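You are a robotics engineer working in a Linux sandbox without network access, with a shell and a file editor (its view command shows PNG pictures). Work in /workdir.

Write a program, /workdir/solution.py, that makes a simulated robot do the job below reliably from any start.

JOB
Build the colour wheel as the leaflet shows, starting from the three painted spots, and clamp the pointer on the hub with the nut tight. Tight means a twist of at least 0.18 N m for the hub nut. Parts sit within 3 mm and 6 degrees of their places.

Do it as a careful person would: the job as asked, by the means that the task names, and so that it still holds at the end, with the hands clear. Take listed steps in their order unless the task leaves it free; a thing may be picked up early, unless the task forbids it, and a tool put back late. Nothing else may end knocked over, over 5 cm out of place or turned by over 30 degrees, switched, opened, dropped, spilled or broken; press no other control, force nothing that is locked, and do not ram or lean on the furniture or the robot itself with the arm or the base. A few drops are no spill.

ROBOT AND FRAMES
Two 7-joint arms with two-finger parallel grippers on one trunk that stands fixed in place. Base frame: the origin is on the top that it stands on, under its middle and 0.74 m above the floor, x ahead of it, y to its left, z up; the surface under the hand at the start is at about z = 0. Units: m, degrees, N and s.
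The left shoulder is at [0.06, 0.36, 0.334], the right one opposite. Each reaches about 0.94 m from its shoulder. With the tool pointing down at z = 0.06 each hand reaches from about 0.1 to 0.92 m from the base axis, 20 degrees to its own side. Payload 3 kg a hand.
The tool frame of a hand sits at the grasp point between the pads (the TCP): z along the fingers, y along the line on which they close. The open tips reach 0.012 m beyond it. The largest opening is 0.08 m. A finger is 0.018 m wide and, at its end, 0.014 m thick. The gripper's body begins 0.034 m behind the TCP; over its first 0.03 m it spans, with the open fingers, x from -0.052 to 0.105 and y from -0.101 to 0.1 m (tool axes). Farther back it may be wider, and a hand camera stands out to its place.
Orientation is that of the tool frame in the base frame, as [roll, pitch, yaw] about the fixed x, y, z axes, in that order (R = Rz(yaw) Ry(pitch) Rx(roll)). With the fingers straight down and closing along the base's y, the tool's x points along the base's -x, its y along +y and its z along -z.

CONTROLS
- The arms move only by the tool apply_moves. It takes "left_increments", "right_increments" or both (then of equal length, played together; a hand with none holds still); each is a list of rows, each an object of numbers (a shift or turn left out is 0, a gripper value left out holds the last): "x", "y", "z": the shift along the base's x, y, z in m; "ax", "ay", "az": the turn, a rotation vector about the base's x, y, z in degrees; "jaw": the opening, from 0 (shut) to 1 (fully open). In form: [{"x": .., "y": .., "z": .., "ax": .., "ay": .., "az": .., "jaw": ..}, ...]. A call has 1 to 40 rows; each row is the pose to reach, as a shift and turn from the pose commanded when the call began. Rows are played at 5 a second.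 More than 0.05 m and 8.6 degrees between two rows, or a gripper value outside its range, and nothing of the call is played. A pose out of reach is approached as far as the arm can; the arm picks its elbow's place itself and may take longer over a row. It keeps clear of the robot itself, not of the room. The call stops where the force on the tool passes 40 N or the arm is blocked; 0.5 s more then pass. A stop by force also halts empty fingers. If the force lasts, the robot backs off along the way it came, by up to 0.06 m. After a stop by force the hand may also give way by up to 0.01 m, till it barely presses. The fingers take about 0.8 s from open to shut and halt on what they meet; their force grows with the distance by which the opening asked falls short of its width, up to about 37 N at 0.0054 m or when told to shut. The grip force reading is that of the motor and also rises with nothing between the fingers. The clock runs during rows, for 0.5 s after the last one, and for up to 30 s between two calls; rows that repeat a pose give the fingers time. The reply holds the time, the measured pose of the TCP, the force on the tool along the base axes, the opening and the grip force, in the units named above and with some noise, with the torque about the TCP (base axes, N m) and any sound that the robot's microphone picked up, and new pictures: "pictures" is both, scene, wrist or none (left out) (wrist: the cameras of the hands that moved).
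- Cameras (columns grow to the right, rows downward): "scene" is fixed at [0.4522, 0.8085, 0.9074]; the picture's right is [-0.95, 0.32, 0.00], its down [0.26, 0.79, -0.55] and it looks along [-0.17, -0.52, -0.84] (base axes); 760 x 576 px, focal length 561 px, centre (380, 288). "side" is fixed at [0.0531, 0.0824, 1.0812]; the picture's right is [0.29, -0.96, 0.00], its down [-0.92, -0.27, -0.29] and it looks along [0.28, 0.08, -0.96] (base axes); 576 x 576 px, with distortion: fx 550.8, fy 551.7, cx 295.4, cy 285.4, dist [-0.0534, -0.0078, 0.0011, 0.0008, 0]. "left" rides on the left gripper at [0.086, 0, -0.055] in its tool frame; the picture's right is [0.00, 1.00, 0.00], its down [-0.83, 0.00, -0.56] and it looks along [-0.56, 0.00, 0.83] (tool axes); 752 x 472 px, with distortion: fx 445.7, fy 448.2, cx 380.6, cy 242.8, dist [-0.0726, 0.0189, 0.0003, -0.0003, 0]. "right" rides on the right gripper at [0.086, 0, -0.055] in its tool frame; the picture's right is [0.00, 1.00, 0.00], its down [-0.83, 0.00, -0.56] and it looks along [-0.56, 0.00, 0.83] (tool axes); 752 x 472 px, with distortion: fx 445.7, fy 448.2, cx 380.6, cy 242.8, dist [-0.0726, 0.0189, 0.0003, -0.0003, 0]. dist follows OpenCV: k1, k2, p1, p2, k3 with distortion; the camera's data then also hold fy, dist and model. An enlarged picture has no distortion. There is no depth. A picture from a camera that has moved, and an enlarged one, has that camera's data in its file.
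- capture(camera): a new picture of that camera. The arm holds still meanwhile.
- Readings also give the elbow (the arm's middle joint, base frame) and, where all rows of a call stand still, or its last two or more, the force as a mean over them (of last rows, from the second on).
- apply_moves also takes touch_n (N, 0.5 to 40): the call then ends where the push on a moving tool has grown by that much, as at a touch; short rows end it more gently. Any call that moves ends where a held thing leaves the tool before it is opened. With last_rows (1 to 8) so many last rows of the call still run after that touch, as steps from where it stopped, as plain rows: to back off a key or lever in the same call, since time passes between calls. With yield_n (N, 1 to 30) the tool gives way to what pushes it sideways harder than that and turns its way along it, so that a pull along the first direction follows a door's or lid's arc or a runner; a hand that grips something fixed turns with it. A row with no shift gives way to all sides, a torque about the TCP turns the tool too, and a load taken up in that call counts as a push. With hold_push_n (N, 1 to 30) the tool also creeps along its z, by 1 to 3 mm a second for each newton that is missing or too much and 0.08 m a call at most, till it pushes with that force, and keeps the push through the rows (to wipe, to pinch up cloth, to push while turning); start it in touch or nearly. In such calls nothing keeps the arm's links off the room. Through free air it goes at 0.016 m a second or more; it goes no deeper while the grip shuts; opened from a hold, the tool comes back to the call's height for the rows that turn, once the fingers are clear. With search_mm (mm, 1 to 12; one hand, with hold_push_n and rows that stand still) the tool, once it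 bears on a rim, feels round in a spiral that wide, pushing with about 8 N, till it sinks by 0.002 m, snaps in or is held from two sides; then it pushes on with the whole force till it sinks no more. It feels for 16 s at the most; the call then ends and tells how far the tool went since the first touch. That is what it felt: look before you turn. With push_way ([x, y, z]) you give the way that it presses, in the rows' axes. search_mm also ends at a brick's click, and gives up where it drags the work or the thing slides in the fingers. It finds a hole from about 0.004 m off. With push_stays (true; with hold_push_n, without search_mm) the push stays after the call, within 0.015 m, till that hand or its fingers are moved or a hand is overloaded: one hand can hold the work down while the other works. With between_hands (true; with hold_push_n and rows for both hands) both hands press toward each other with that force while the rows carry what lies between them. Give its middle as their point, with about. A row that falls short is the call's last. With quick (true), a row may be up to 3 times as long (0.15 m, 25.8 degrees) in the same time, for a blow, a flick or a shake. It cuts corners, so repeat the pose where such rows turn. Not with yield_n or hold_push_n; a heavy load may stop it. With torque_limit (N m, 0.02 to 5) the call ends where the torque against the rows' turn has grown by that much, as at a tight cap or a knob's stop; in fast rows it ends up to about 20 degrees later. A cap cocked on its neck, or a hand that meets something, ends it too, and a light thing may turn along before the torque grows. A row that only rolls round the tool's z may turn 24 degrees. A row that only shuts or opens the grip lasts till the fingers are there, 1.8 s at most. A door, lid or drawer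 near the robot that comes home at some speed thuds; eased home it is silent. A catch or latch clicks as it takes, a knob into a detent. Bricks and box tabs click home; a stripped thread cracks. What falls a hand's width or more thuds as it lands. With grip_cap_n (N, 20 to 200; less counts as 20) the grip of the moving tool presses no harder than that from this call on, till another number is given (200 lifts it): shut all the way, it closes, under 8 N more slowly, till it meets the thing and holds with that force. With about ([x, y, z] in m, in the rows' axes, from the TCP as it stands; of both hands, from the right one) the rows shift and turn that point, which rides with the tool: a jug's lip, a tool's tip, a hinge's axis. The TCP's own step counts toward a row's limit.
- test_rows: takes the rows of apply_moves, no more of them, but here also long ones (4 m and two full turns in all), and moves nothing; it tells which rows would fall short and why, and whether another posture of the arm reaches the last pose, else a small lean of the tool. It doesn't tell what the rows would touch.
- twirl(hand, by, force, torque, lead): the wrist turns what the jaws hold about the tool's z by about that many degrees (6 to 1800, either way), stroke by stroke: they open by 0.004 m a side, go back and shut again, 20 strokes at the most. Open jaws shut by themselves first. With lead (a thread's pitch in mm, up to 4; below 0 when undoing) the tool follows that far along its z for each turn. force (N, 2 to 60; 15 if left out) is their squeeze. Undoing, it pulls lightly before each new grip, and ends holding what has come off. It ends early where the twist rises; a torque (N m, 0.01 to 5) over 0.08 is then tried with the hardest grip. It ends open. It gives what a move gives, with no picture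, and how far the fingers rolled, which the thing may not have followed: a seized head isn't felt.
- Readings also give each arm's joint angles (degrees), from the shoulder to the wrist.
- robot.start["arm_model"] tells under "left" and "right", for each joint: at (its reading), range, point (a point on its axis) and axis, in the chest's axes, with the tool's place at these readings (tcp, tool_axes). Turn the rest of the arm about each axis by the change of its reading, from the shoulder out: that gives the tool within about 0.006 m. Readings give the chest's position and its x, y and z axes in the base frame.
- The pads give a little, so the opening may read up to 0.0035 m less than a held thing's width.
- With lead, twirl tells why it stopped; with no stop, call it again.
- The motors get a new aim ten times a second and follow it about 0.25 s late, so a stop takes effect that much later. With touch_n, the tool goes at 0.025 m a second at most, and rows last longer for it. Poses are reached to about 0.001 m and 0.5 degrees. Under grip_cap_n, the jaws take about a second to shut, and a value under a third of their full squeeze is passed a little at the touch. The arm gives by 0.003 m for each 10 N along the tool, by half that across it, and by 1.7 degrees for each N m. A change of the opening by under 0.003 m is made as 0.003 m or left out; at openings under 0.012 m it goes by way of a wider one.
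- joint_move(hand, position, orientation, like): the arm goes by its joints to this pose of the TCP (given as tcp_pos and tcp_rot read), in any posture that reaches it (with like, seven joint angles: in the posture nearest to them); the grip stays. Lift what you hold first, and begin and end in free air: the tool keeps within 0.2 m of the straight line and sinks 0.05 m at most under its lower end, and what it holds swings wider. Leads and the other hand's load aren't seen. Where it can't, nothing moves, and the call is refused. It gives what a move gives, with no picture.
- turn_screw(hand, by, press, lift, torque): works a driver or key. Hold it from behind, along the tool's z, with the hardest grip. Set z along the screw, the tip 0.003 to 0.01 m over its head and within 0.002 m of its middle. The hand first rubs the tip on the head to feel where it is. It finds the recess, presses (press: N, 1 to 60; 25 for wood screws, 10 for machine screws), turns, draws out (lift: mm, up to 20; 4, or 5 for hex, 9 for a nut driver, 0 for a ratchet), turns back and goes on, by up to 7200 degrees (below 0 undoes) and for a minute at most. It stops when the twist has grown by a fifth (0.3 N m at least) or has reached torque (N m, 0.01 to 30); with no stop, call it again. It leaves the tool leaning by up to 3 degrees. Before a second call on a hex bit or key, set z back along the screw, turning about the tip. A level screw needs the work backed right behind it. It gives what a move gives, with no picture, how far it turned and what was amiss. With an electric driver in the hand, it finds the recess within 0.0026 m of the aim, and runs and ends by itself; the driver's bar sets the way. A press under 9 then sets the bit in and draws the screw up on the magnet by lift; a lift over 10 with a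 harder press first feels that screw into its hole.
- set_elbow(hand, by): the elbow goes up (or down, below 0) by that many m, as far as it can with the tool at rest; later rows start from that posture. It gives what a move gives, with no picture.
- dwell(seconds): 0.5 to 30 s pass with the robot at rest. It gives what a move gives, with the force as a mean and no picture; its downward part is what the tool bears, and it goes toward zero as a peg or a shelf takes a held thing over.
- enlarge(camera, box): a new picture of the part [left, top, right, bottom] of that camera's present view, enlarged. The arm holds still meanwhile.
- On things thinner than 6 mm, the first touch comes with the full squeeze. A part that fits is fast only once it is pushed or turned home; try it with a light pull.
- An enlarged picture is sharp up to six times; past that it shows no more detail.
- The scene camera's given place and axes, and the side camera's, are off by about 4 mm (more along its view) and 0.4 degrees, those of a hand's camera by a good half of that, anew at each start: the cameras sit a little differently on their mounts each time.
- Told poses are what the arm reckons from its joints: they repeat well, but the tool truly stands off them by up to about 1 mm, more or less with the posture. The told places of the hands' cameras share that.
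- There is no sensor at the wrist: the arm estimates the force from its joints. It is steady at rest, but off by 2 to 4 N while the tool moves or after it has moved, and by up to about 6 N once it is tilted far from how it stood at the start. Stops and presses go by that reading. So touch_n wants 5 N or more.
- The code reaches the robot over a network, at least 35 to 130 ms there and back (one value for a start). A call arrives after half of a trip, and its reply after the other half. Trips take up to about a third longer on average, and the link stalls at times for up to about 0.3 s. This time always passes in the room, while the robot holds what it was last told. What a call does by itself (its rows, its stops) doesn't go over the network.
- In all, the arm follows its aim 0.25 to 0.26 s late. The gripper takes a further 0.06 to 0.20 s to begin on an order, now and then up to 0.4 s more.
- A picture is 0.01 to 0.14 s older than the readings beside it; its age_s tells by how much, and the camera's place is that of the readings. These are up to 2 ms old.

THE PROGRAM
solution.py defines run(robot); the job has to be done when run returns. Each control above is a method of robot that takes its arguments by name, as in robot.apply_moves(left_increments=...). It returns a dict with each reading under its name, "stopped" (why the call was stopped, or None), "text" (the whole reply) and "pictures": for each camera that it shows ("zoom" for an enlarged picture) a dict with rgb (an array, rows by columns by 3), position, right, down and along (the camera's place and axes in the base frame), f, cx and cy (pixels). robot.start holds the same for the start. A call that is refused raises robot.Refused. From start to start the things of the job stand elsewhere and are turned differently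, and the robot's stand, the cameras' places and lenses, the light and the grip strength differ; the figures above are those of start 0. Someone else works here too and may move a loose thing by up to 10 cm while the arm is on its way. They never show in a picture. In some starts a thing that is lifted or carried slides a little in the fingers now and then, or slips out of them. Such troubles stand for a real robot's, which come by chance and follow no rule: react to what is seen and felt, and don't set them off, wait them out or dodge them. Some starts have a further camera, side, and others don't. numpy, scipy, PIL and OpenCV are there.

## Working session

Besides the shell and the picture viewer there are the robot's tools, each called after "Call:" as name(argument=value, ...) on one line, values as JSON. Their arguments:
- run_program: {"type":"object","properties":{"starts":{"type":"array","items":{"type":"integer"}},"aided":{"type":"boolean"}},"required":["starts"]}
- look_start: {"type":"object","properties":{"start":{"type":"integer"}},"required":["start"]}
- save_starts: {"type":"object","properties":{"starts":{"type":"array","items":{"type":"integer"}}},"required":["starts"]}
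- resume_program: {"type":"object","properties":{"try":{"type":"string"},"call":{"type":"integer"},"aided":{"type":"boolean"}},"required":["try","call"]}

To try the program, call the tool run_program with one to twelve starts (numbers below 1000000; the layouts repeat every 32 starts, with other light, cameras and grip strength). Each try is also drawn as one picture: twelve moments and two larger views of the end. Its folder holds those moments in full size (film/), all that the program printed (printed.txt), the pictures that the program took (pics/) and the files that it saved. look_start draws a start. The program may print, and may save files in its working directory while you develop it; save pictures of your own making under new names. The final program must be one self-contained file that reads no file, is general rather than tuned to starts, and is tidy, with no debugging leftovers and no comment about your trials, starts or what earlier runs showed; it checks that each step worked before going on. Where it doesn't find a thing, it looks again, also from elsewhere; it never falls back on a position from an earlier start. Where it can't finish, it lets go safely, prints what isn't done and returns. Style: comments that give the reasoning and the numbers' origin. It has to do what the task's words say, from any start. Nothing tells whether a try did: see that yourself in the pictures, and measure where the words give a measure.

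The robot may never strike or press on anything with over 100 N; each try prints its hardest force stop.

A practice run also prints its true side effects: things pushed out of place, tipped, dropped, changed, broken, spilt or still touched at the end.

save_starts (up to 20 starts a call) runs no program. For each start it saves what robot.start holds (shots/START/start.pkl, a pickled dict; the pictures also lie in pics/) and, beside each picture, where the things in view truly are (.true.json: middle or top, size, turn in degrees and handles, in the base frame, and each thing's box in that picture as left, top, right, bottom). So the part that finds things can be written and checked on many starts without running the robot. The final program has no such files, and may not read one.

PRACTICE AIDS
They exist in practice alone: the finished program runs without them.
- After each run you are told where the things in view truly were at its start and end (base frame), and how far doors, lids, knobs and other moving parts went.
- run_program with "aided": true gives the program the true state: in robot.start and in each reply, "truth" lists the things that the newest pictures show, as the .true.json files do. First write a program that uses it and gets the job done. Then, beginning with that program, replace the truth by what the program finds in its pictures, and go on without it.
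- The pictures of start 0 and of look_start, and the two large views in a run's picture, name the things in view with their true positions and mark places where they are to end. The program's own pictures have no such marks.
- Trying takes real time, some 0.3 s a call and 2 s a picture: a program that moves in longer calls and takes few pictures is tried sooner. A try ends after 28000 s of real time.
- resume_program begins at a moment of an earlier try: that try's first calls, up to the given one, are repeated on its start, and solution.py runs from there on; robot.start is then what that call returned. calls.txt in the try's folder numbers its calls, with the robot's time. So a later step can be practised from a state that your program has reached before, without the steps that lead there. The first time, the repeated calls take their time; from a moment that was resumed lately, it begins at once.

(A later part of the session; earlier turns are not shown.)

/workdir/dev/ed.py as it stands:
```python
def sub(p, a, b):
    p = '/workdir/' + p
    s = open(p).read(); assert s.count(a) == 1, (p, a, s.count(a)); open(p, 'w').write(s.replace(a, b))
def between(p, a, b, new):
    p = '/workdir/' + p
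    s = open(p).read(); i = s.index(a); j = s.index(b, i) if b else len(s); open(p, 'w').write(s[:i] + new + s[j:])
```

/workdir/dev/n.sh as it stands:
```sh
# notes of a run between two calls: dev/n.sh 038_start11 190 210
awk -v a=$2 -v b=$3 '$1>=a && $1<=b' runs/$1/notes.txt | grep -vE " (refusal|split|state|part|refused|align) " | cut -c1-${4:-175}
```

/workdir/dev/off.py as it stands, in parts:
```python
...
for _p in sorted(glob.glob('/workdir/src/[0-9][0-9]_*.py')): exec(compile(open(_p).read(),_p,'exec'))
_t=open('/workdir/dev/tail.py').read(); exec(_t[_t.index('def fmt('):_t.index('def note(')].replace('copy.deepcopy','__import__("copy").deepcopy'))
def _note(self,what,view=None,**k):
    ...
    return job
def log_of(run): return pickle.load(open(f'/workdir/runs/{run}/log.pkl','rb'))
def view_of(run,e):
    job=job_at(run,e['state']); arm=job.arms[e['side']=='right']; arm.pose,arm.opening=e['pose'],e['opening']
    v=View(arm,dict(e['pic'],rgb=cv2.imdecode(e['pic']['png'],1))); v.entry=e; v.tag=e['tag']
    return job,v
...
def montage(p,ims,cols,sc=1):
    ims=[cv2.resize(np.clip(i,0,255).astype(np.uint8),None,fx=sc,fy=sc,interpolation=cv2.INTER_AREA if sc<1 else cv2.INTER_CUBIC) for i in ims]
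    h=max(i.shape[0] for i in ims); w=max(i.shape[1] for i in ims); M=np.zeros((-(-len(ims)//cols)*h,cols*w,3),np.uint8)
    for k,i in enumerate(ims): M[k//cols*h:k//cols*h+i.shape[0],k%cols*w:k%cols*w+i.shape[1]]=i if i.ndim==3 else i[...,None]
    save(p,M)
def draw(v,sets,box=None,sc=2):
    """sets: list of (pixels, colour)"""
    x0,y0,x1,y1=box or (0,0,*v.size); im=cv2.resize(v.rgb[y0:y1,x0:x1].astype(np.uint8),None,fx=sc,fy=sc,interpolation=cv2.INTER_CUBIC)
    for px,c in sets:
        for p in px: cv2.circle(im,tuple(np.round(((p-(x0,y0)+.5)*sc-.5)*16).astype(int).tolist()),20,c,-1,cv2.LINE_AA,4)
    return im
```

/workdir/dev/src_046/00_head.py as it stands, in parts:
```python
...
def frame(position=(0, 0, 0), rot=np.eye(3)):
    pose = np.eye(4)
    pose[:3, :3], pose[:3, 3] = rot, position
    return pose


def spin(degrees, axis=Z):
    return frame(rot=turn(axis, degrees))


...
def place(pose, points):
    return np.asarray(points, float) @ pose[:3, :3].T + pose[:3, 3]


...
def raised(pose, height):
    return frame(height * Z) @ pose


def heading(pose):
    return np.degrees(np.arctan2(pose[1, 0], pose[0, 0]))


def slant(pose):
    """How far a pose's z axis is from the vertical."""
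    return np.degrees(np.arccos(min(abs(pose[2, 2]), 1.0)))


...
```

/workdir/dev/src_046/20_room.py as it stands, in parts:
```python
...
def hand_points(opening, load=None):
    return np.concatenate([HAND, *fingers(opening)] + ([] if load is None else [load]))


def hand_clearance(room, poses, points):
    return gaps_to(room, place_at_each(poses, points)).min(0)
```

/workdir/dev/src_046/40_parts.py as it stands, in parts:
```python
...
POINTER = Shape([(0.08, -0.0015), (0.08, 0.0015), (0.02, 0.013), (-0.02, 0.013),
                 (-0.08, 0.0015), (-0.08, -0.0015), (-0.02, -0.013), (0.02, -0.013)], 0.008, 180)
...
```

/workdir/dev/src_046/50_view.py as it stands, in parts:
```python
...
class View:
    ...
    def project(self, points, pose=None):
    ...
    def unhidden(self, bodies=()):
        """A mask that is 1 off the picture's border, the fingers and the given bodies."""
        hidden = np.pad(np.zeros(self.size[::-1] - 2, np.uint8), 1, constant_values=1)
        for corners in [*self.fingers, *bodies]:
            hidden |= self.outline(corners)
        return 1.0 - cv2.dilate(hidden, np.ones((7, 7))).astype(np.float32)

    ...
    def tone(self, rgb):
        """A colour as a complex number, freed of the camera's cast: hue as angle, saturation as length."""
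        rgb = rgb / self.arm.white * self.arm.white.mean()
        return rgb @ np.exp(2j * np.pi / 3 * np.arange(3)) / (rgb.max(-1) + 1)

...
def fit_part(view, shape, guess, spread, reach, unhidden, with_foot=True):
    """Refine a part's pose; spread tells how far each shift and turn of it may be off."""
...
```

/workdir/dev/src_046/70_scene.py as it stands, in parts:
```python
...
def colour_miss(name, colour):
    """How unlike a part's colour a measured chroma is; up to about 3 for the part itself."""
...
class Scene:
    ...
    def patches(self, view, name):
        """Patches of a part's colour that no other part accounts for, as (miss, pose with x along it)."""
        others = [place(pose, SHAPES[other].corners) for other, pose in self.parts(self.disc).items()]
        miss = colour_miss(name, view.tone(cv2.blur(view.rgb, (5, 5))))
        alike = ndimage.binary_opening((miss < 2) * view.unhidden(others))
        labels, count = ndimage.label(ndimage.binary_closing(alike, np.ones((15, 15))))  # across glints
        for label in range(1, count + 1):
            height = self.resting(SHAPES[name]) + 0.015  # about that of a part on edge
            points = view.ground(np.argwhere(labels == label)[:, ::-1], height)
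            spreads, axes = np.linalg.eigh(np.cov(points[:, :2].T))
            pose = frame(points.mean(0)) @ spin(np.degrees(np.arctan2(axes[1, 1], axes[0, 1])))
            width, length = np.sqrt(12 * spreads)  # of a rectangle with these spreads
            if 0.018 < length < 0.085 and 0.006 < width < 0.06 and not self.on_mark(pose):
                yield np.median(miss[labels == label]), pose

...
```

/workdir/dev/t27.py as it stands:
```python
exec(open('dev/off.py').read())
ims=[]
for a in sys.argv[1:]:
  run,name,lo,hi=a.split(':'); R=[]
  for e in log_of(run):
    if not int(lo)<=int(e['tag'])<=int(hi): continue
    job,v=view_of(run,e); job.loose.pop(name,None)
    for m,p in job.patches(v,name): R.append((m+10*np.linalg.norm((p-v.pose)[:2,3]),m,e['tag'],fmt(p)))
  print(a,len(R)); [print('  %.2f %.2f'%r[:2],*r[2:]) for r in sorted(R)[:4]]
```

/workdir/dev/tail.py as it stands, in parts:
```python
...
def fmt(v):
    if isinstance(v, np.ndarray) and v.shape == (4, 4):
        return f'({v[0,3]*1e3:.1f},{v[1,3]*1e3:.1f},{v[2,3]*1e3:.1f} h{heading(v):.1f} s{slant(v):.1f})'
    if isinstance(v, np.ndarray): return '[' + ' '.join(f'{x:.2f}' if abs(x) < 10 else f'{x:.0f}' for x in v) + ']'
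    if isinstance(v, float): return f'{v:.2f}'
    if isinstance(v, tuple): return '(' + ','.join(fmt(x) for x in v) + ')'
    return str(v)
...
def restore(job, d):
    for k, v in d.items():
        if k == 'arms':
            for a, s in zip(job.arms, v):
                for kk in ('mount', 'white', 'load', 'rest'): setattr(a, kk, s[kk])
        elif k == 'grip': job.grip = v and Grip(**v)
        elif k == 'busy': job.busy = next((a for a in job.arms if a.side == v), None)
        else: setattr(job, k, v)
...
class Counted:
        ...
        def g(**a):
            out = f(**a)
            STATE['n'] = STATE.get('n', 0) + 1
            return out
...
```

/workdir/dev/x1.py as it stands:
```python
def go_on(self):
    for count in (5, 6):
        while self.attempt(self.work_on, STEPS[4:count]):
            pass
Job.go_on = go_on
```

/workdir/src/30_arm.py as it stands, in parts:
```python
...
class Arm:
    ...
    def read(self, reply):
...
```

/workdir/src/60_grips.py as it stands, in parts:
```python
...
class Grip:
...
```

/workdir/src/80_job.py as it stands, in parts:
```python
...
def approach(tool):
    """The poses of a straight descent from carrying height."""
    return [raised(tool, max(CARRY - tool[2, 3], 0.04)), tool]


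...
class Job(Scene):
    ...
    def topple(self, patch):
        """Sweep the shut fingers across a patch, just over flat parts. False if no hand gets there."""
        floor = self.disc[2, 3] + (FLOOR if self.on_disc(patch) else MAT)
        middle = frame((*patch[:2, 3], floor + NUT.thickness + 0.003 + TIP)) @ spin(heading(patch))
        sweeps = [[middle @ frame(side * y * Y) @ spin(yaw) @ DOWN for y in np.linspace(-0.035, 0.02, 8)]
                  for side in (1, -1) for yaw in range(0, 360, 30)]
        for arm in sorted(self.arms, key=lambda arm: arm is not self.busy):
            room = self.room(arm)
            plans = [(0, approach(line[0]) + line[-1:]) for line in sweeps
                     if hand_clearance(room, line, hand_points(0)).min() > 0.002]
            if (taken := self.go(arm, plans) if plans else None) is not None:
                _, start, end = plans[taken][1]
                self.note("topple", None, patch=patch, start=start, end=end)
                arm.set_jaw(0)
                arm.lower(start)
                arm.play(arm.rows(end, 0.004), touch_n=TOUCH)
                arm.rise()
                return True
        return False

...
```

```bash
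cd /workdir && cat > dev/t37.py <<'E'
exec(open('dev/off.py').read())
ims=[]
for run,tags in (('046_start29',('484','486','488')),('046_start1',None),('046_start31',None),('046_start8',None)):
  L=log_of(run)
  if tags is None: tags=[e['tag'] for e in L if any(w=='pick' and k['name']=='pointer' for w,k in e.get('notes',[]))][:1]
  for e in L:
    if e['tag'] not in tags: continue
    e['state']['grip']=None
    job,v=view_of(run,e); rgb=cv2.blur(v.rgb,(5,5)); b=rgb.max(2)/v.arm.white.max(); m=colour_miss('pointer',v.tone(rgb))
    im=v.rgb.copy(); im[(m<2)&(b<0.5)]=(0,0,255); im[(m<2)&(b<0.4)]=(0,255,0); im[(m<2)&(b<0.3)]=(255,0,0); ims.append(im); print(run,e['tag'],v.arm.white)
montage('dev/o.png',ims,3,0.7)
E
python3 dev/t37.py
```

```text
046_start29 484 [117.44 109.98 103.9 ]
046_start29 486 [117.44 109.98 103.9 ]
046_start29 488 [117.44 109.98 103.9 ]
046_start1 381 [101.56  95.97  90.34]
046_start31 515 [77.95 79.72 78.66]
046_start8 483 [139.73 145.51 152.68]
```

View /workdir/dev/o.png

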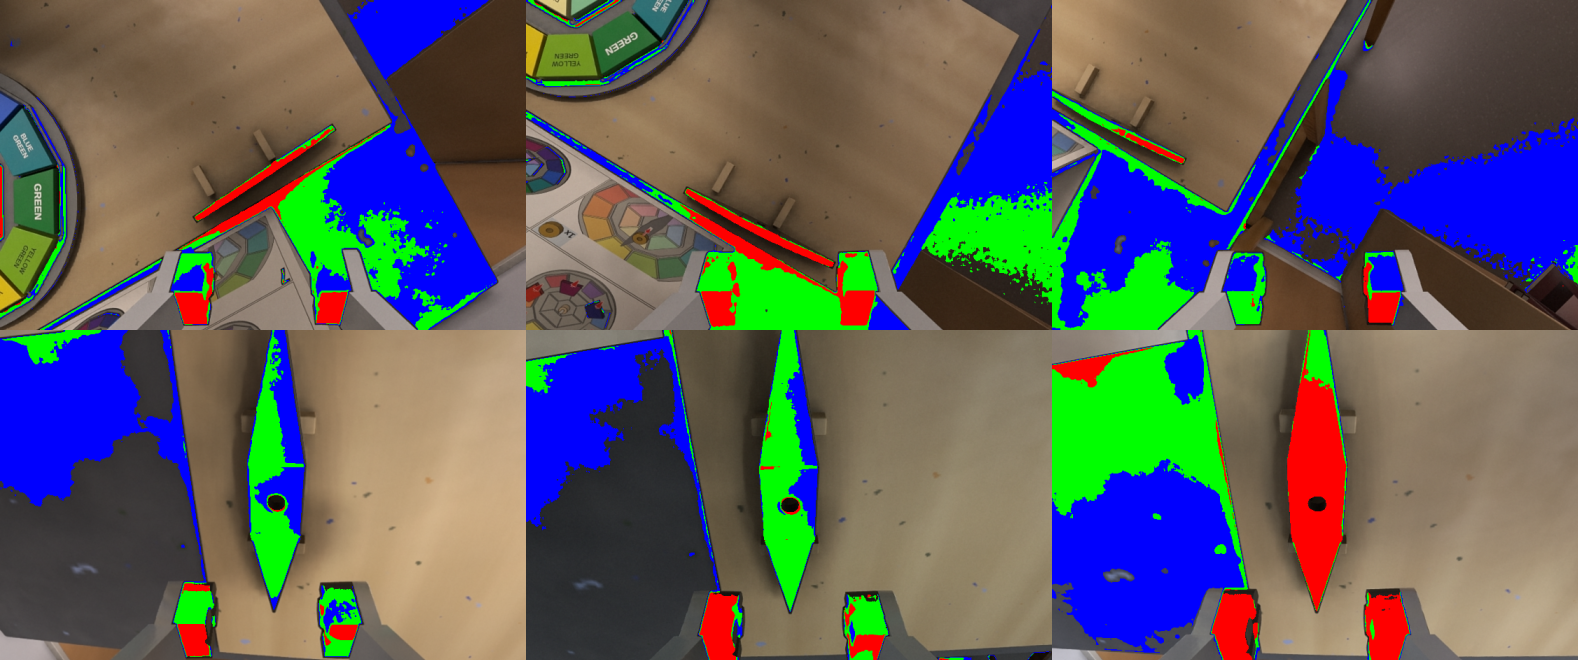

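```bash
cd /workdir && cat > dev/e1.py <<'E'
exec(open('dev/ed.py').read())
sub('src/70_scene.py','''        miss = colour_miss(name, view.tone(cv2.blur(view.rgb, (5, 5))))
        alike = ndimage.binary_opening((miss < 2) * view.unhidden(others))
        labels, count = ndimage.label(ndimage.binary_closing(alike, np.ones((15, 15))))  # across glints
''','''        rgb = cv2.blur(view.rgb, (5, 5))
        miss = colour_miss(name, view.tone(rgb))
        alike = (miss < 2) * view.unhidden(others)
        if name == "pointer":  # it is at most 0.4 times as bright as the disc
            alike = ndimage.binary_opening(alike * (rgb.max(2) < 0.5 * view.arm.white.max()))
        else:  # pieces that a glint divides are joined
            alike = ndimage.binary_closing(ndimage.binary_opening(alike), np.ones((15, 15)))
        shortest, longest = (0.11, 0.19) if name == "pointer" else (0.018, 0.085)
        labels, count = ndimage.label(alike)
''')
sub('src/70_scene.py','''            if 0.018 < length < 0.085 and''','''            if shortest < length < longest and''')
sub('dev/tail.py','''job.grip = v and Grip(**v)''','''job.grip = v and Grip(**{'carried': v['tool'], **v})''')
E
python3 dev/e1.py; python3 dev/t27.py 046_start29:pointer:483:510 046_start29:pointer:516:548; cat dev/x4.py dev/x6.py
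```

```text
046_start29:pointer:483:510 3
  0.62 0.58 484 (500.9,502.1,27.4 h93.0 s0.0)
  1.36 0.73 486 (500.4,500.4,27.4 h93.1 s0.0)
  2.55 0.57 488 (499.8,514.0,27.4 h93.5 s0.0)
046_start29:pointer:516:548 2
  2.11 0.84 517 (476.8,152.0,27.4 h71.8 s0.0)
  2.55 0.56 544 (499.9,514.0,27.4 h93.4 s0.0)
import random
RNG = random.Random(os.urandom(8)); PLAN = {}; DROPS = Counter()
_pick, _jm, _look = Job.pick, Arm.joint_move, Arm.look
def pick(self, name, arm, grip):
    PLAN.clear(); _pick(self, name, arm, grip)
    chance = {'pointer': (1, 0.5, 0), 'nut': (1, 0.8, 0.5)}.get(name, (0.15, 0, 0))
    if arm.load is not None and DROPS[name] < 3 and RNG.random() < chance[DROPS[name]]:
        PLAN.update(name=name, where=RNG.choice(['way', 'way', 'way', 'high', 'low']), looks=0)
def drop(arm):
    DROPS[PLAN['name']] += 1; note(None, 'DROP', name=PLAN['name'], where=PLAN['where'], at=arm.pose); PLAN.clear()
    key = arm.side + '_increments'
    arm.robot.apply_moves(**{key: [{'jaw': min((arm.opening + 0.006) / 0.08, 1)}]})
    arm.play([{'jaw': 0.0}])
def jm(self, q):
    if self.load is not None and PLAN.get('where') == 'way':
        if _jm(self, self.q + RNG.uniform(0.3, 0.95) * (q - self.q)): drop(self)
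    return _jm(self, q)
def look(self):
    if self.load is not None and PLAN:
        PLAN['looks'] += 1
        if PLAN['looks'] == {'high': 1, 'low': 2}.get(PLAN['where']): drop(self)
    return _look(self)
Job.pick, Arm.joint_move, Arm.look = pick, jm, look
import random
RNG = random.Random(os.urandom(8))
def go_on(self):
    hues = [n for s in STEPS[1:3] for n in s if self.plan(n, self.loose[n])][:2]
    tints = [n for n in STEPS[3] if self.plan(n, self.loose[n])][:2]
    left = Counter({n: 1 for n in hues + tints}); left['nut'] = 3
    _advance = Job.advance
    def advance(self, names):
        arm = self.busy
        if arm and arm.load is not None and left[self.handled] > 0 and not self.upturned:
            left[self.handled] -= 1; self.idle = 0
            spots = [p[:3, 3] for p in self.free_spots(self.handled)[::8][:12]]
            plans = [(0, [frame((*s[:2], 0.075)) @ spin(yaw) @ spin(RNG.choice([-90, -80]), Y) @ spin(0)]) for s in spots for yaw in range(0, 360, 45)]
            plans = [(0, [frame(p[0][:3, 3]) @ frame(rot=p[0][:3, :3] if p[0][2, 2] <= 0 else p[0][:3, :3] @ turn(Y, -18))]) for _, p in plans]
            room = self.room(arm); plans = [p for p in plans if hand_clearance(room, p[1], hand_points(0.05))[0] > 0.004]
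            if self.go(arm, plans) is not None:
                arm.play([{'z': -0.012}], touch_n=10)
                note(None, 'DROP', name=self.handled, at=arm.pose)
                self.open_jaw(arm, arm.opening + 0.012); arm.slide(raised(arm.pose, 0.06)); self.upturned = False
                raise Setback('forced')
        return _advance(self, names)
    Job.advance = advance
    steps = [[n] for n in hues + tints] + [['pointer'], ['nut']]
    Job.tighten = lambda self: setattr(self, 'tight', True)
    for count in range(1, len(steps) + 1):
        try:
            while self.attempt(self.work_on, steps[count - 1:count]): pass
        except Stuck as e:
            note(None, 'STUCK', why=str(e)); self.idle = 0; self.seated.setdefault(steps[count - 1][0], self.places[steps[count - 1][0]])
Job.go_on = go_on
Job.inspect = lambda self, names: None
```

```bash
cd /workdir && cat > dev/e1.py <<'E'
exec(open('dev/ed.py').read())
sub('src/80_job.py','''            plans = [(0, approach(line[0]) + line[-1:]) for line in sweeps
                     if hand_clearance(room, line, hand_points(0)).min() > 0.002]
''','''            # It should fall away from the leaflet and the robot, where it is easier to take.
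            plans = [(1000 * abs(line[-1][0, 3] - self.disc[0, 3]), approach(line[0]) + line[-1:])
                     for line in sweeps if hand_clearance(room, line, hand_points(0)).min() > 0.002]
''')
E
python3 dev/e1.py; python3 dev/build.py dev/tail.py dev/x1.py
```

```text
2107 lines
```

Call:
run_program(starts=[29,61,93,125], aided=true)

```text
start 29: the program ran to its end; ended at 365 s after 146 calls; force stops 0; side effects: none; picture: runs/047_start29/film.png
truly, at the start (base frame, m): colour wheel disc middle [0.355, 0.2, 0.028], turned -90.0 degrees; primrose tint tile middle [0.294, -0.231, 0.011], turned -106.0 degrees; peach tint tile middle [0.432, -0.11, 0.011], turned -85.0 degrees; rose tint tile middle [0.395, 0.615, 0.011], turned 121.0 degrees; lilac tint tile middle [0.327, -0.084, 0.011], turned -93.0 degrees; sky tint tile middle [0.371, -0.218, 0.011], turned 53.0 degrees; mint tint tile middle [0.238, 0.407, 0.011], turned -165.0 degrees; yellow hue tile middle [0.18, 0.481, 0.01], turned -144.0 degrees; yellow orange hue tile middle [0.271, 0.484, 0.011], turned -8.0 degrees; orange hue tile middle [0.525, -0.174, 0.01], turned -148.0 degrees; red orange hue tile middle [0.315, 0.589, 0.011], turned -90.0 degrees; red hue tile middle [0.411, 0.001, 0.011], turned 23.0 degrees; red violet hue tile middle [0.395, 0.405, 0.011], turned -90.0 degrees; violet hue tile middle [0.256, -0.083, 0.011], turned -154.0 degrees; blue violet hue tile middle [0.374, 0.502, 0.011], turned -94.0 degrees; blue hue tile middle [0.209, -0.223, 0.011], turned 22.0 degrees
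truly, at the end (base frame, m): colour wheel disc middle [0.355, 0.2, 0.028], turned -90.0 degrees; primrose tint tile middle [0.294, -0.231, 0.011], turned -106.0 degrees; peach tint tile middle [0.432, -0.11, 0.011], turned -85.0 degrees; rose tint tile middle [0.395, 0.615, 0.011], turned 121.0 degrees; lilac tint tile middle [0.327, -0.084, 0.011], turned -93.0 degrees; sky tint tile middle [0.371, -0.218, 0.011], turned 53.0 degrees; mint tint tile middle [0.238, 0.407, 0.011], turned -165.0 degrees; yellow hue tile middle [0.18, 0.481, 0.01], turned -144.0 degrees; yellow orange hue tile middle [0.271, 0.484, 0.011], turned -8.0 degrees; orange hue tile middle [0.525, -0.174, 0.01], turned -148.0 degrees; red orange hue tile middle [0.315, 0.589, 0.011], turned -90.0 degrees; red hue tile middle [0.411, 0.001, 0.011], turned 23.0 degrees; red violet hue tile middle [0.395, 0.405, 0.011], turned -90.0 degrees; violet hue tile middle [0.256, -0.083, 0.011], turned -154.0 degrees; blue violet hue tile middle [0.374, 0.502, 0.011], turned -94.0 degrees; blue hue tile middle [0.209, -0.223, 0.011], turned 22.0 degrees
STUCK the finger did not come down on the pointer ['yellow', 'yellow-orange', 'orange', 'red-orange', 'red', 'red-violet', 'violet', 'blue-violet', 'blue', 'blue-green', 'green', 'yellow-green', 'primrose', 'peach', 'rose', 'lilac', 'sky', 'mint', 'pointer', 'nut']
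real 394 cpu 95 pictures 39 seated 0 tight False grip 37.4

start 61: the program ran to its end; ended at 489 s after 284 calls; force stops 0; side effects: none; picture: runs/047_start61/film.png
truly, at the start (base frame, m): colour wheel disc middle [0.355, 0.2, 0.028], turned -90.0 degrees; primrose tint tile middle [0.294, -0.231, 0.011], turned -106.0 degrees; peach tint tile middle [0.432, -0.11, 0.011], turned -85.0 degrees; rose tint tile middle [0.395, 0.615, 0.011], turned 121.0 degrees; lilac tint tile middle [0.327, -0.084, 0.011], turned -93.0 degrees; sky tint tile middle [0.371, -0.218, 0.011], turned 53.0 degrees; mint tint tile middle [0.238, 0.407, 0.011], turned -165.0 degrees; yellow hue tile middle [0.18, 0.481, 0.01], turned -144.0 degrees; yellow orange hue tile middle [0.271, 0.484, 0.011], turned -8.0 degrees; orange hue tile middle [0.525, -0.174, 0.01], turned -148.0 degrees; red orange hue tile middle [0.315, 0.589, 0.011], turned -90.0 degrees; red hue tile middle [0.411, 0.001, 0.011], turned 23.0 degrees; red violet hue tile middle [0.395, 0.405, 0.011], turned -90.0 degrees; violet hue tile middle [0.256, -0.083, 0.011], turned -154.0 degrees; blue violet hue tile middle [0.374, 0.502, 0.011], turned -94.0 degrees; blue hue tile middle [0.209, -0.223, 0.011], turned 22.0 degrees
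truly, at the end (base frame, m): colour wheel disc middle [0.356, 0.199, 0.028], turned -90.0 degrees; primrose tint tile middle [0.295, -0.23, 0.011], turned -106.0 degrees; peach tint tile middle [0.433, -0.109, 0.011], turned -85.0 degrees; rose tint tile middle [0.396, 0.616, 0.011], turned 121.0 degrees; lilac tint tile middle [0.328, -0.083, 0.011], turned -93.0 degrees; sky tint tile middle [0.372, -0.217, 0.011], turned 53.0 degrees; mint tint tile middle [0.239, 0.408, 0.011], turned -165.0 degrees; yellow hue tile middle [0.181, 0.482, 0.009], turned -144.0 degrees; yellow orange hue tile middle [0.272, 0.485, 0.011], turned -8.0 degrees; orange hue tile middle [0.526, -0.173, 0.01], turned -148.0 degrees; red orange hue tile middle [0.316, 0.59, 0.011], turned -90.0 degrees; red hue tile middle [0.412, 0.002, 0.011], turned 23.0 degrees; red violet hue tile middle [0.396, 0.406, 0.011], turned -90.0 degrees; violet hue tile middle [0.257, -0.082, 0.011], turned -154.0 degrees; blue violet hue tile middle [0.375, 0.503, 0.011], turned -94.0 degrees; blue hue tile middle [0.21, -0.222, 0.011], turned 22.0 degrees
real 744 cpu 56 pictures 30 seated 2 tight True grip 30.0

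start 93: the program ran to its end; ended at 558 s after 312 calls; force stops 0; side effects: none; picture: runs/047_start93/film.png
truly, at the start (base frame, m): colour wheel disc middle [0.355, 0.2, 0.028], turned -90.0 degrees; primrose tint tile middle [0.294, -0.231, 0.011], turned -106.0 degrees; peach tint tile middle [0.432, -0.11, 0.011], turned -85.0 degrees; rose tint tile middle [0.395, 0.615, 0.011], turned 121.0 degrees; lilac tint tile middle [0.327, -0.084, 0.011], turned -93.0 degrees; sky tint tile middle [0.371, -0.218, 0.011], turned 53.0 degrees; mint tint tile middle [0.238, 0.407, 0.011], turned -165.0 degrees; yellow hue tile middle [0.18, 0.481, 0.01], turned -144.0 degrees; yellow orange hue tile middle [0.271, 0.484, 0.011], turned -8.0 degrees; orange hue tile middle [0.525, -0.174, 0.01], turned -148.0 degrees; red orange hue tile middle [0.315, 0.589, 0.011], turned -90.0 degrees; red hue tile middle [0.411, 0.001, 0.011], turned 23.0 degrees; red violet hue tile middle [0.395, 0.405, 0.011], turned -90.0 degrees; violet hue tile middle [0.256, -0.083, 0.011], turned -154.0 degrees; blue violet hue tile middle [0.374, 0.502, 0.011], turned -94.0 degrees; blue hue tile middle [0.209, -0.223, 0.011], turned 22.0 degrees
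truly, at the end (base frame, m): colour wheel disc middle [0.354, 0.201, 0.028], turned -90.0 degrees; primrose tint tile middle [0.295, -0.23, 0.011], turned -106.0 degrees; peach tint tile middle [0.433, -0.109, 0.011], turned -85.0 degrees; rose tint tile middle [0.396, 0.616, 0.011], turned 121.0 degrees; lilac tint tile middle [0.328, -0.083, 0.011], turned -93.0 degrees; sky tint tile middle [0.372, -0.217, 0.011], turned 53.0 degrees; mint tint tile middle [0.239, 0.408, 0.011], turned -165.0 degrees; yellow hue tile middle [0.18, 0.482, 0.009], turned -144.0 degrees; yellow orange hue tile middle [0.272, 0.485, 0.011], turned -8.0 degrees; orange hue tile middle [0.526, -0.173, 0.01], turned -148.0 degrees; red orange hue tile middle [0.316, 0.59, 0.011], turned -90.0 degrees; red hue tile middle [0.412, 0.002, 0.011], turned 23.0 degrees; red violet hue tile middle [0.396, 0.406, 0.011], turned -90.0 degrees; violet hue tile middle [0.257, -0.082, 0.011], turned -154.0 degrees; blue violet hue tile middle [0.375, 0.503, 0.011], turned -94.0 degrees; blue hue tile middle [0.21, -0.222, 0.011], turned 22.0 degrees
real 762 cpu 71 pictures 40 seated 2 tight True grip 25.0

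start 125: the program ran to its end; ended at 530 s after 291 calls; force stops 0; side effects: none; picture: runs/047_start125/film.png
truly, at the start (base frame, m): colour wheel disc middle [0.355, 0.2, 0.028], turned -90.0 degrees; primrose tint tile middle [0.294, -0.231, 0.011], turned -106.0 degrees; peach tint tile middle [0.432, -0.11, 0.011], turned -85.0 degrees; rose tint tile middle [0.395, 0.615, 0.011], turned 121.0 degrees; lilac tint tile middle [0.327, -0.084, 0.011], turned -93.0 degrees; sky tint tile middle [0.371, -0.218, 0.011], turned 53.0 degrees; mint tint tile middle [0.238, 0.407, 0.011], turned -165.0 degrees; yellow hue tile middle [0.18, 0.481, 0.01], turned -144.0 degrees; yellow orange hue tile middle [0.271, 0.484, 0.011], turned -8.0 degrees; orange hue tile middle [0.525, -0.174, 0.01], turned -148.0 degrees; red orange hue tile middle [0.315, 0.589, 0.011], turned -90.0 degrees; red hue tile middle [0.411, 0.001, 0.011], turned 23.0 degrees; red violet hue tile middle [0.395, 0.405, 0.011], turned -90.0 degrees; violet hue tile middle [0.256, -0.083, 0.011], turned -154.0 degrees; blue violet hue tile middle [0.374, 0.502, 0.011], turned -94.0 degrees; blue hue tile middle [0.209, -0.223, 0.011], turned 22.0 degrees
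truly, at the end (base frame, m): colour wheel disc middle [0.355, 0.201, 0.028], turned -91.0 degrees; primrose tint tile middle [0.295, -0.229, 0.011], turned -106.0 degrees; peach tint tile middle [0.433, -0.108, 0.011], turned -85.0 degrees; rose tint tile middle [0.396, 0.617, 0.011], turned 121.0 degrees; lilac tint tile middle [0.328, -0.082, 0.011], turned -93.0 degrees; sky tint tile middle [0.372, -0.216, 0.011], turned 53.0 degrees; mint tint tile middle [0.239, 0.409, 0.011], turned -165.0 degrees; yellow hue tile middle [0.18, 0.482, 0.009], turned -143.0 degrees; yellow orange hue tile middle [0.272, 0.486, 0.011], turned -8.0 degrees; orange hue tile middle [0.526, -0.173, 0.01], turned -149.0 degrees; red orange hue tile middle [0.316, 0.591, 0.011], turned -90.0 degrees; red hue tile middle [0.412, 0.003, 0.011], turned 23.0 degrees; red violet hue tile middle [0.396, 0.407, 0.011], turned -90.0 degrees; violet hue tile middle [0.257, -0.081, 0.011], turned -154.0 degrees; blue violet hue tile middle [0.375, 0.504, 0.011], turned -94.0 degrees; blue hue tile middle [0.21, -0.221, 0.011], turned 22.0 degrees
real 777 cpu 59 pictures 32 seated 2 tight True grip 26.8
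```

```bash
cd /workdir && for s in 29 61 93 125; do echo == $s; sh dev/n.sh 047_start$s 34 $([ $s = 29 ] && echo 150 || echo 85) 150 | grep -vE " (disc|fits) " | head -$([ $s = 29 ] && echo 60 || echo 22); done
```

```text
== 29
36 69s c44 plan name=pointer arm=left cost=0.00 firm=True
40 106s c45 pick name=pointer q=0.96 pose=(475.3,481.6,21.8 h89.5 s3.7)
40 106s c45 plan name=pointer arm=left cost=60.00 firm=False
43 110s c47 pick name=pointer q=0.99 pose=(475.6,481.6,20.2 h89.8 s0.0)
45 114s c47 down off=[1.15 -0.12 -0.19 -0.00 -0.35 -0.19] q=[-28 25 19 150 46 -8.10 32]
46 115s c47 shut d=-0.60 force=[0.20 -1.00 1.80]
53 129s c49 put name=pointer pose=(435.4,-320.0,12.4 h0.0 s0.0) left=-1.61
55 131s c49 plan name=pointer arm=right cost=0.00 firm=True
60 142s c52 pick name=pointer q=0.92 pose=(432.5,-319.8,14.1 h-0.2 s4.2)
62 146s c52 down off=[-0.69 0.04 -0.26 -0.12 0.28 -0.32] q=[6.30 19 0.10 155 1.40 11 4.80]
63 147s c52 shut d=-1.00 force=[-2.50 -1.80 1.00]
66 154s c52 held name=pointer q=1.00 pose=(358.0,201.2,74.3 h-0.0 s4.2) d=[3.28 0.30 -5.85 -0.00 -4.21 -0.26]
71 164s c54 stopped why=stopped in row 9 (right hand): the force on the tool changed by as much as was asked; the commanded pose now lies on the row's
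71 164s c54 put name=pointer pose=(435.4,-320.0,12.4 h0.0 s0.0) left=0.79
73 167s c54 plan name=pointer arm=right cost=0.00 firm=True
76 173s c55 pick name=pointer q=0.91 pose=(439.5,-319.1,11.1 h0.1 s14.1)
80 190s c58 drag name=pointer arm=left shift=[25 25 0.00] tool=(440.9,-269.5,27.1 h174.0 s20.1)
84 196s c59 pressed left=-3.68 force=[0.90 2.10 8.60]
84 196s c59 SETBACK why=the finger did not come down on the pointer
90 210s c64 plan name=pointer arm=right cost=0.00 firm=True
93 220s c65 pick name=pointer q=0.91 pose=(440.3,-319.4,11.9 h-0.0 s17.8)
97 236s c68 drag name=pointer arm=left shift=[25 25 0.00] tool=(441.7,-269.7,27.9 h174.0 s20.1)
101 242s c69 pressed left=-4.60 force=[-0.70 1.00 8.60]
101 242s c69 SETBACK why=the finger did not come down on the pointer
107 255s c73 plan name=pointer arm=right cost=0.00 firm=True
110 265s c75 pick name=pointer q=0.92 pose=(439.9,-320.5,11.6 h0.2 s15.2)
114 283s c78 drag name=pointer arm=left shift=[25 25 0.00] tool=(488.8,-329.5,27.5 h-96.0 s20.1)
118 288s c79 pressed left=-4.25 force=[-2.20 0.90 10]
118 288s c79 SETBACK why=the finger did not come down on the pointer
124 302s c83 plan name=pointer arm=right cost=0.00 firm=True
127 312s c85 pick name=pointer q=0.90 pose=(440.8,-320.1,12.6 h-0.2 s16.3)
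131 330s c88 drag name=pointer arm=left shift=[25 25 0.00] tool=(442.2,-270.4,28.6 h174.0 s20.1)
135 335s c89 pressed left=-5.36 force=[-1.40 1.20 7.20]
135 335s c89 SETBACK why=the finger did not come down on the pointer
141 348s c94 plan name=pointer arm=right cost=0.00 firm=True
144 358s c95 pick name=pointer q=0.92 pose=(439.4,-321.3,11.4 h0.2 s14.9)
== 61
36 69s c44 plan name=pointer arm=left cost=24.00 firm=True
40 106s c46 pick name=pointer q=0.98 pose=(475.0,481.7,20.1 h89.7 s0.0)
40 106s c46 plan name=pointer arm=left cost=35.00 firm=False
43 111s c47 pick name=pointer q=0.96 pose=(474.8,481.6,19.9 h89.9 s0.0)
45 115s c47 down off=[-0.14 -0.02 -0.62 0.10 0.10 -0.02] q=[-20 23 5.30 151 15 -0.50 60]
46 116s c47 shut d=-0.50 force=[-0.10 0.20 -0.10]
53 131s c49 put name=pointer pose=(435.1,-320.0,12.6 h0.0 s0.0) left=-2.83
55 134s c49 plan name=pointer arm=right cost=0.00 firm=True
60 146s c51 pick name=pointer q=0.92 pose=(434.4,-321.3,8.1 h-0.4 s0.0)
62 150s c51 down off=[-0.46 0.21 -0.40 -0.10 -0.20 0.23] q=[6.00 21 0.10 157 1.10 2.20 5.70]
63 152s c51 shut d=-0.70 force=[1.30 -2.00 0.30]
66 156s c51 held name=pointer q=1.00 pose=(355.2,198.4,79.8 h-0.1 s0.3) d=[-0.01 -0.73 -0.04 -0.00 -0.07 0.13]
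68 158s c52 held name=pointer q=1.00 pose=(355.4,199.3,71.0 h-0.1 s0.4) d=[0.20 -0.21 -0.01 0.02 -0.09 0.00]
70 161s c52 in left=-0.48 off=[-0.04 -0.31 0.48 -0.44 -0.23 -0.08] force=[2.50 -0.10 2.20] q=[62 39 -0.20 108 0.40 33 62]
73 164s c52 check name=pointer q=0.99 pose=(355.0,199.0,38.8 h-0.0 s0.5) lift=0.99 d=[-0.29 -0.32 0.11 -0.20 0.63 0.02] close=True
75 167s c52 check name=pointer q=0.87 pose=(354.4,198.8,38.7 h-0.1 s0.1) lift=0.24 d=[-0.80 -0.42 0.22 0.00 0.02 -0.09] close=False
75 167s c52 plan name=nut arm=right cost=0.00 firm=True
78 172s c54 pick name=nut q=1.00 pose=(482.7,21.9,20.7 h11.2 s0.0)
80 177s c54 down off=[0.12 0.11 -0.25 -0.00 -0.10 -0.30] q=[43 35 -1.20 121 1.60 24 30]
81 178s c54 shut d=-1.55 force=[1.60 0.20 -0.20]
84 181s c54 held name=nut q=1.00 pose=(355.2,198.5,93.6 h29.8 s0.4) d=[-0.42 -1.09 -0.71 -0.05 -0.42 0.08]
== 93
37 70s c44 plan name=pointer arm=left cost=24.00 firm=True
41 107s c45 pick name=pointer q=0.98 pose=(474.6,483.4,19.8 h89.7 s0.0)
41 107s c45 plan name=pointer arm=left cost=35.00 firm=False
44 112s c47 pick name=pointer q=0.98 pose=(474.6,482.8,19.8 h89.9 s0.0)
46 116s c47 down off=[-0.59 0.30 -0.31 -0.20 -0.03 -0.23] q=[-19 23 4.60 151 17 -0.20 59]
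47 117s c47 shut d=-0.70 force=[1.20 1.80 -1.60]
54 132s c49 put name=pointer pose=(434.5,-320.0,12.4 h0.0 s0.0) left=-3.21
56 135s c49 plan name=pointer arm=right cost=0.00 firm=True
62 148s c51 pick name=pointer q=0.91 pose=(430.3,-322.2,13.5 h-0.2 s15.0)
62 148s c52 plan name=pointer arm=right cost=84.00 firm=False
65 152s c53 pick name=pointer q=0.99 pose=(430.2,-322.7,8.3 h-0.3 s0.0)
65 152s c53 plan name=pointer arm=right cost=0.00 firm=True
68 156s c54 pick name=pointer q=0.94 pose=(430.4,-322.6,8.3 h-0.3 s0.0)
70 160s c54 down off=[0.29 0.20 0.72 0.20 0.00 0.12] q=[7.00 21 -0.70 157 1.50 1.90 5.30]
71 161s c54 shut d=-0.50 force=[1.30 -0.10 0.20]
74 165s c54 held name=pointer q=1.00 pose=(354.5,198.1,80.3 h0.0 s0.2) d=[-0.08 -0.83 0.15 0.01 -0.00 0.11]
76 167s c55 held name=pointer q=1.00 pose=(355.0,198.1,73.0 h-0.2 s6.3) d=[0.16 -0.03 2.38 0.02 6.53 -0.21]
81 178s c56 put name=pointer pose=(434.6,-320.0,12.5 h0.0 s0.0) left=-4.69
83 180s c57 plan name=pointer arm=right cost=0.00 firm=True
== 125
36 70s c44 plan name=pointer arm=left cost=35.00 firm=False
40 107s c45 pick name=pointer q=0.99 pose=(475.6,482.0,20.2 h89.9 s0.0)
42 112s c45 down off=[0.08 0.47 0.47 0.20 -0.30 0.02] q=[-16 23 4.10 150 24 -0.50 53]
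43 113s c45 shut d=-0.50 force=[0.00 -0.60 -2.30]
50 128s c48 put name=pointer pose=(434.6,-320.0,12.3 h0.0 s0.0) left=-2.90
52 130s c48 plan name=pointer arm=right cost=0.00 firm=True
57 141s c49 pick name=pointer q=0.96 pose=(433.6,-320.0,9.3 h-0.0 s0.0)
59 145s c49 stopped why=stopped in row 5 (right hand): the force on the tool changed by as much as was asked; the commanded pose now lies on the row's
59 145s c49 down off=[-0.53 0.48 -5.63 0.20 -0.20 0.27] q=[7.20 19 -0.80 157 0.40 3.40 6.40]
59 145s c49 SETBACK why=the fingers did not get down over the pointer
64 159s c54 plan name=pointer arm=right cost=0.00 firm=True
67 169s c55 pick name=pointer q=0.98 pose=(496.9,-334.4,9.8 h0.5 s0.0)
69 173s c55 down off=[0.05 0.10 -0.63 -0.10 0.30 -0.08] q=[2.80 24 0.20 146 -1.60 8.90 -176]
70 174s c55 shut d=-0.80 force=[0.30 0.10 -0.80]
74 180s c55 held name=pointer q=1.00 pose=(356.0,199.9,78.6 h-0.1 s0.8) d=[1.30 1.14 -1.07 0.02 -0.83 -0.07]
76 183s c55 held name=pointer q=1.00 pose=(354.2,201.9,70.2 h0.0 s0.4) d=[0.21 -0.07 -0.32 -0.03 -0.11 0.09]
78 186s c55 in left=0.17 off=[0.20 -0.28 -0.17 -0.07 -0.04 -0.05] force=[-0.10 1.30 3.10] q=[60 39 1.90 107 -0.80 34 -118]
81 189s c55 check name=pointer q=1.00 pose=(354.6,200.2,38.4 h-0.1 s0.5) lift=0.80 d=[0.04 -0.03 0.14 0.14 -0.47 -0.02] close=True
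83 194s c55 check name=pointer q=0.87 pose=(354.6,200.4,38.4 h0.0 s0.1) lift=0.39 d=[-0.17 -0.13 0.39 -0.00 0.00 -0.04] close=False
83 194s c56 plan name=nut arm=right cost=0.00 firm=True
```

```bash
cd /workdir && cat > dev/t38.py <<'E'
exec(open('dev/off.py').read())
ims=[]
for run in sorted(os.listdir('runs')):
    if run[:3] not in ('039','040','042','045','046','047'): continue
    if not os.path.exists(f'runs/{run}/log.pkl'): continue
    for e in log_of(run):
        for what,k in e.get('notes',[]):
            if what=='pick' and k['name']=='pointer' and (slant(k['pose'])>3 or k['q']<0.95):
                e['state']['grip']=None; e['state'].setdefault('upturned',False)
                job,v=view_of(run,e); p=k['pose']; un=v.unhidden()
                roll=np.degrees(np.arcsin(p[2,1])); pitch=np.degrees(np.arcsin(p[2,0]))
                lev=frame(p[:3,3])@spin(heading(p))@spin(-pitch,Y)
                F=[fit_part(v,POINTER,raised(lev,h)@frame(y*Y),(0.003,0.003,0.002,0.05,4,5),0.004,un) for h in (0,-0.004,0.004) for y in (0,-0.002,0.002)]
                f=max(F,key=lambda f:f.quality*f.support); g=fit_part(v,POINTER,p,(0.003,0.003,0.002,1,4,5),0.004,un)
                print(run,e['tag'],fmt(p),'roll %.0f pitch %.0f q %.2f n %d'%(roll,pitch,g.quality,g.support),'| level',fmt(f.pose),'q %.2f n %d'%(f.quality,f.support),flush=True)
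                if slant(p)>6:
                    im=draw(v,[(v.project(place(p,POINTER.edge)),(255,0,0)),(v.project(place(f.pose,POINTER.edge)),(0,255,0))],None,1); cv2.putText(im,run[:3]+run[9:]+' '+e['tag'],(5,25),0,0.9,(255,0,255),2); ims.append(np.clip(im*1.6,0,255))
montage('dev/o.png',ims[:20],4,0.6)
E
python3 dev/t38.py
```

```text
039_start16 410 (459.3,508.3,17.9 h69.0 s4.9) roll 1 pitch 5 q 1.00 n 100 | level (459.3,508.3,18.0 h69.0 s4.9) q 1.00 n 100
039_start19 405 (440.7,564.4,20.8 h91.8 s9.4) roll 9 pitch -2 q 0.92 n 90 | level (440.4,564.1,20.0 h91.9 s1.8) q 0.95 n 95
039_start22 425 (475.3,531.8,20.6 h90.1 s9.4) roll 9 pitch -2 q 0.94 n 92 | level (475.1,531.4,19.7 h90.1 s1.5) q 0.95 n 95
039_start24 444 (474.7,479.3,20.2 h89.8 s0.0) roll 0 pitch 0 q 0.94 n 88 | level (474.8,479.3,20.1 h89.8 s0.9) q 0.95 n 89
039_start25 399 (474.9,478.6,20.7 h89.8 s0.0) roll 0 pitch 0 q 0.94 n 94 | level (474.9,478.6,20.7 h89.8 s1.1) q 0.94 n 94
039_start29 519 (495.4,494.9,31.7 h89.9 s16.4) roll -15 pitch 6 q 0.85 n 72 | level (495.9,498.1,29.2 h89.4 s0.8) q 0.81 n 60
039_start29 551 (500.2,501.2,22.3 h90.7 s15.5) roll -15 pitch 4 q 0.58 n 52 | level (500.8,504.5,17.5 h90.3 s0.7) q 0.83 n 70
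040_start0 417 (474.8,479.9,20.1 h89.9 s0.0) roll 0 pitch 0 q 0.95 n 93 | level (474.8,479.6,20.1 h89.9 s1.3) q 0.96 n 94
040_start10 385 (475.4,480.1,20.4 h89.9 s0.0) roll 0 pitch 0 q 0.96 n 90 | level (475.3,479.9,20.5 h89.9 s1.2) q 0.98 n 92
040_start19 408 (440.5,564.2,19.9 h91.9 s0.0) roll 0 pitch 0 q 0.95 n 93 | level (440.5,564.2,19.8 h91.9 s1.4) q 0.96 n 94
040_start20 444 (424.0,580.5,20.4 h90.1 s0.0) roll 0 pitch 0 q 0.91 n 91 | level (424.0,580.2,20.5 h90.0 s1.2) q 0.94 n 94
040_start6 408 (475.1,579.7,20.5 h90.0 s0.0) roll 0 pitch 0 q 0.94 n 92 | level (475.1,579.6,20.6 h90.0 s1.0) q 0.95 n 93
042_start10 390 (475.4,479.6,20.3 h89.9 s0.0) roll 0 pitch 0 q 0.95 n 89 | level (475.4,479.9,20.0 h90.0 s0.8) q 0.97 n 91
042_start13 436 (475.0,481.6,20.8 h90.1 s0.0) roll 0 pitch 0 q 0.94 n 94 | level (475.0,481.6,20.8 h90.2 s1.1) q 0.94 n 94
042_start13 474 (355.0,260.8,34.9 h4.0 s0.0) roll 0 pitch 0 q 0.95 n 91 | level (355.0,260.8,35.0 h4.0 s0.3) q 0.97 n 93
042_start31 487 (461.5,557.4,20.5 h82.1 s0.0) roll 0 pitch 0 q 0.92 n 92 | level (461.5,557.4,20.6 h82.2 s1.5) q 0.93 n 93
042_start6 419 (444.2,584.9,18.6 h125.9 s4.9) roll 0 pitch -5 q 0.99 n 97 | level (444.2,584.9,18.6 h125.9 s4.9) q 0.99 n 97
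042_start6 434 (442.4,587.2,17.2 h137.6 s0.0) roll 0 pitch 0 q 0.95 n 87 | level (442.3,587.2,17.1 h137.6 s2.6) q 0.96 n 88
042_start6 492 (407.2,59.7,12.0 h0.6 s6.0) roll 6 pitch 1 q 1.00 n 96 | level (407.2,59.8,12.0 h0.5 s0.6) q 1.00 n 96
045_start0 228 (474.7,480.2,19.5 h89.8 s0.0) roll 0 pitch 0 q 0.93 n 93 | level (474.7,480.3,19.3 h89.8 s1.1) q 0.93 n 93
045_start29 300 (436.6,-318.8,11.0 h44.6 s0.0) roll 0 pitch 0 q 0.93 n 91 | level (436.6,-318.8,8.1 h44.6 s2.0) q 0.94 n 92
046_start19 421 (440.6,563.9,19.9 h91.8 s0.0) roll 0 pitch 0 q 0.94 n 92 | level (440.6,563.9,19.9 h91.9 s1.5) q 0.94 n 92
046_start2 549 (475.7,481.3,20.0 h90.0 s0.0) roll 0 pitch 0 q 0.93 n 91 | level (475.7,481.5,19.7 h90.0 s1.2) q 0.95 n 93
046_start24 480 (474.7,479.3,20.6 h89.8 s0.0) roll 0 pitch 0 q 0.95 n 89 | level (474.7,479.3,20.6 h89.8 s1.0) q 0.95 n 89
046_start29 432 (497.8,494.1,17.8 h90.0 s33.5) roll 34 pitch -0 q 0.96 n 119 | level (495.9,492.3,28.9 h89.3 s0.9) q 0.76 n 61
046_start29 446 (498.3,501.7,18.1 h93.0 s25.1) roll 25 pitch 1 q 0.99 n 146 | level (498.0,503.4,6.1 h93.3 s8.0) q 0.90 n 90
046_start29 474 (496.3,504.4,18.6 h93.2 s3.9) roll -3 pitch 3 q 0.92 n 81 | level (496.3,504.5,18.8 h93.2 s3.1) q 0.93 n 82
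047_start29 40 (475.3,481.6,21.8 h89.5 s3.7) roll 3 pitch -3 q 0.96 n 108 | level (475.4,482.0,20.9 h89.6 s2.2) q 0.95 n 103
047_start29 60 (432.5,-319.8,14.1 h-0.2 s4.2) roll -0 pitch -4 q 0.88 n 84 | level (432.4,-319.8,13.4 h-0.2 s3.4) q 0.89 n 85
047_start29 76 (439.5,-319.1,11.1 h0.1 s14.1) roll -14 pitch -0 q 0.84 n 98 | level (439.4,-319.4,6.8 h0.2 s2.9) q 0.89 n 84
047_start29 93 (440.3,-319.4,11.9 h-0.0 s17.8) roll -18 pitch 1 q 0.91 n 95 | level (437.9,-319.5,7.9 h0.2 s0.4) q 0.95 n 91
047_start29 110 (439.9,-320.5,11.6 h0.2 s15.2) roll 15 pitch 1 q 0.86 n 86 | level (438.9,-320.2,8.5 h0.1 s0.2) q 0.88 n 84
047_start29 127 (440.8,-320.1,12.6 h-0.2 s16.3) roll -16 pitch 1 q 0.89 n 85 | level (438.9,-320.2,10.1 h0.1 s0.7) q 0.89 n 85
047_start29 144 (439.4,-321.3,11.4 h0.2 s14.9) roll 15 pitch 1 q 0.88 n 90 | level (439.1,-320.9,6.4 h0.2 s1.8) q 0.90 n 85
047_start61 60 (434.4,-321.3,8.1 h-0.4 s0.0) roll 0 pitch 0 q 0.92 n 88 | level (434.4,-321.3,7.6 h-0.4 s0.1) q 0.93 n 89
047_start93 62 (430.3,-322.2,13.5 h-0.2 s15.0) roll -14 pitch -4 q 0.80 n 79 | level (430.7,-322.6,7.9 h-0.3 s0.8) q 0.96 n 88
047_start93 68 (430.4,-322.6,8.3 h-0.3 s0.0) roll 0 pitch 0 q 0.94 n 88 | level (430.4,-322.6,7.6 h-0.3 s0.2) q 0.94 n 88
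047_start93 86 (434.1,-318.9,10.2 h0.1 s8.9) roll -9 pitch -1 q 0.86 n 84 | level (436.1,-319.2,6.7 h-0.1 s2.7) q 0.90 n 83
```

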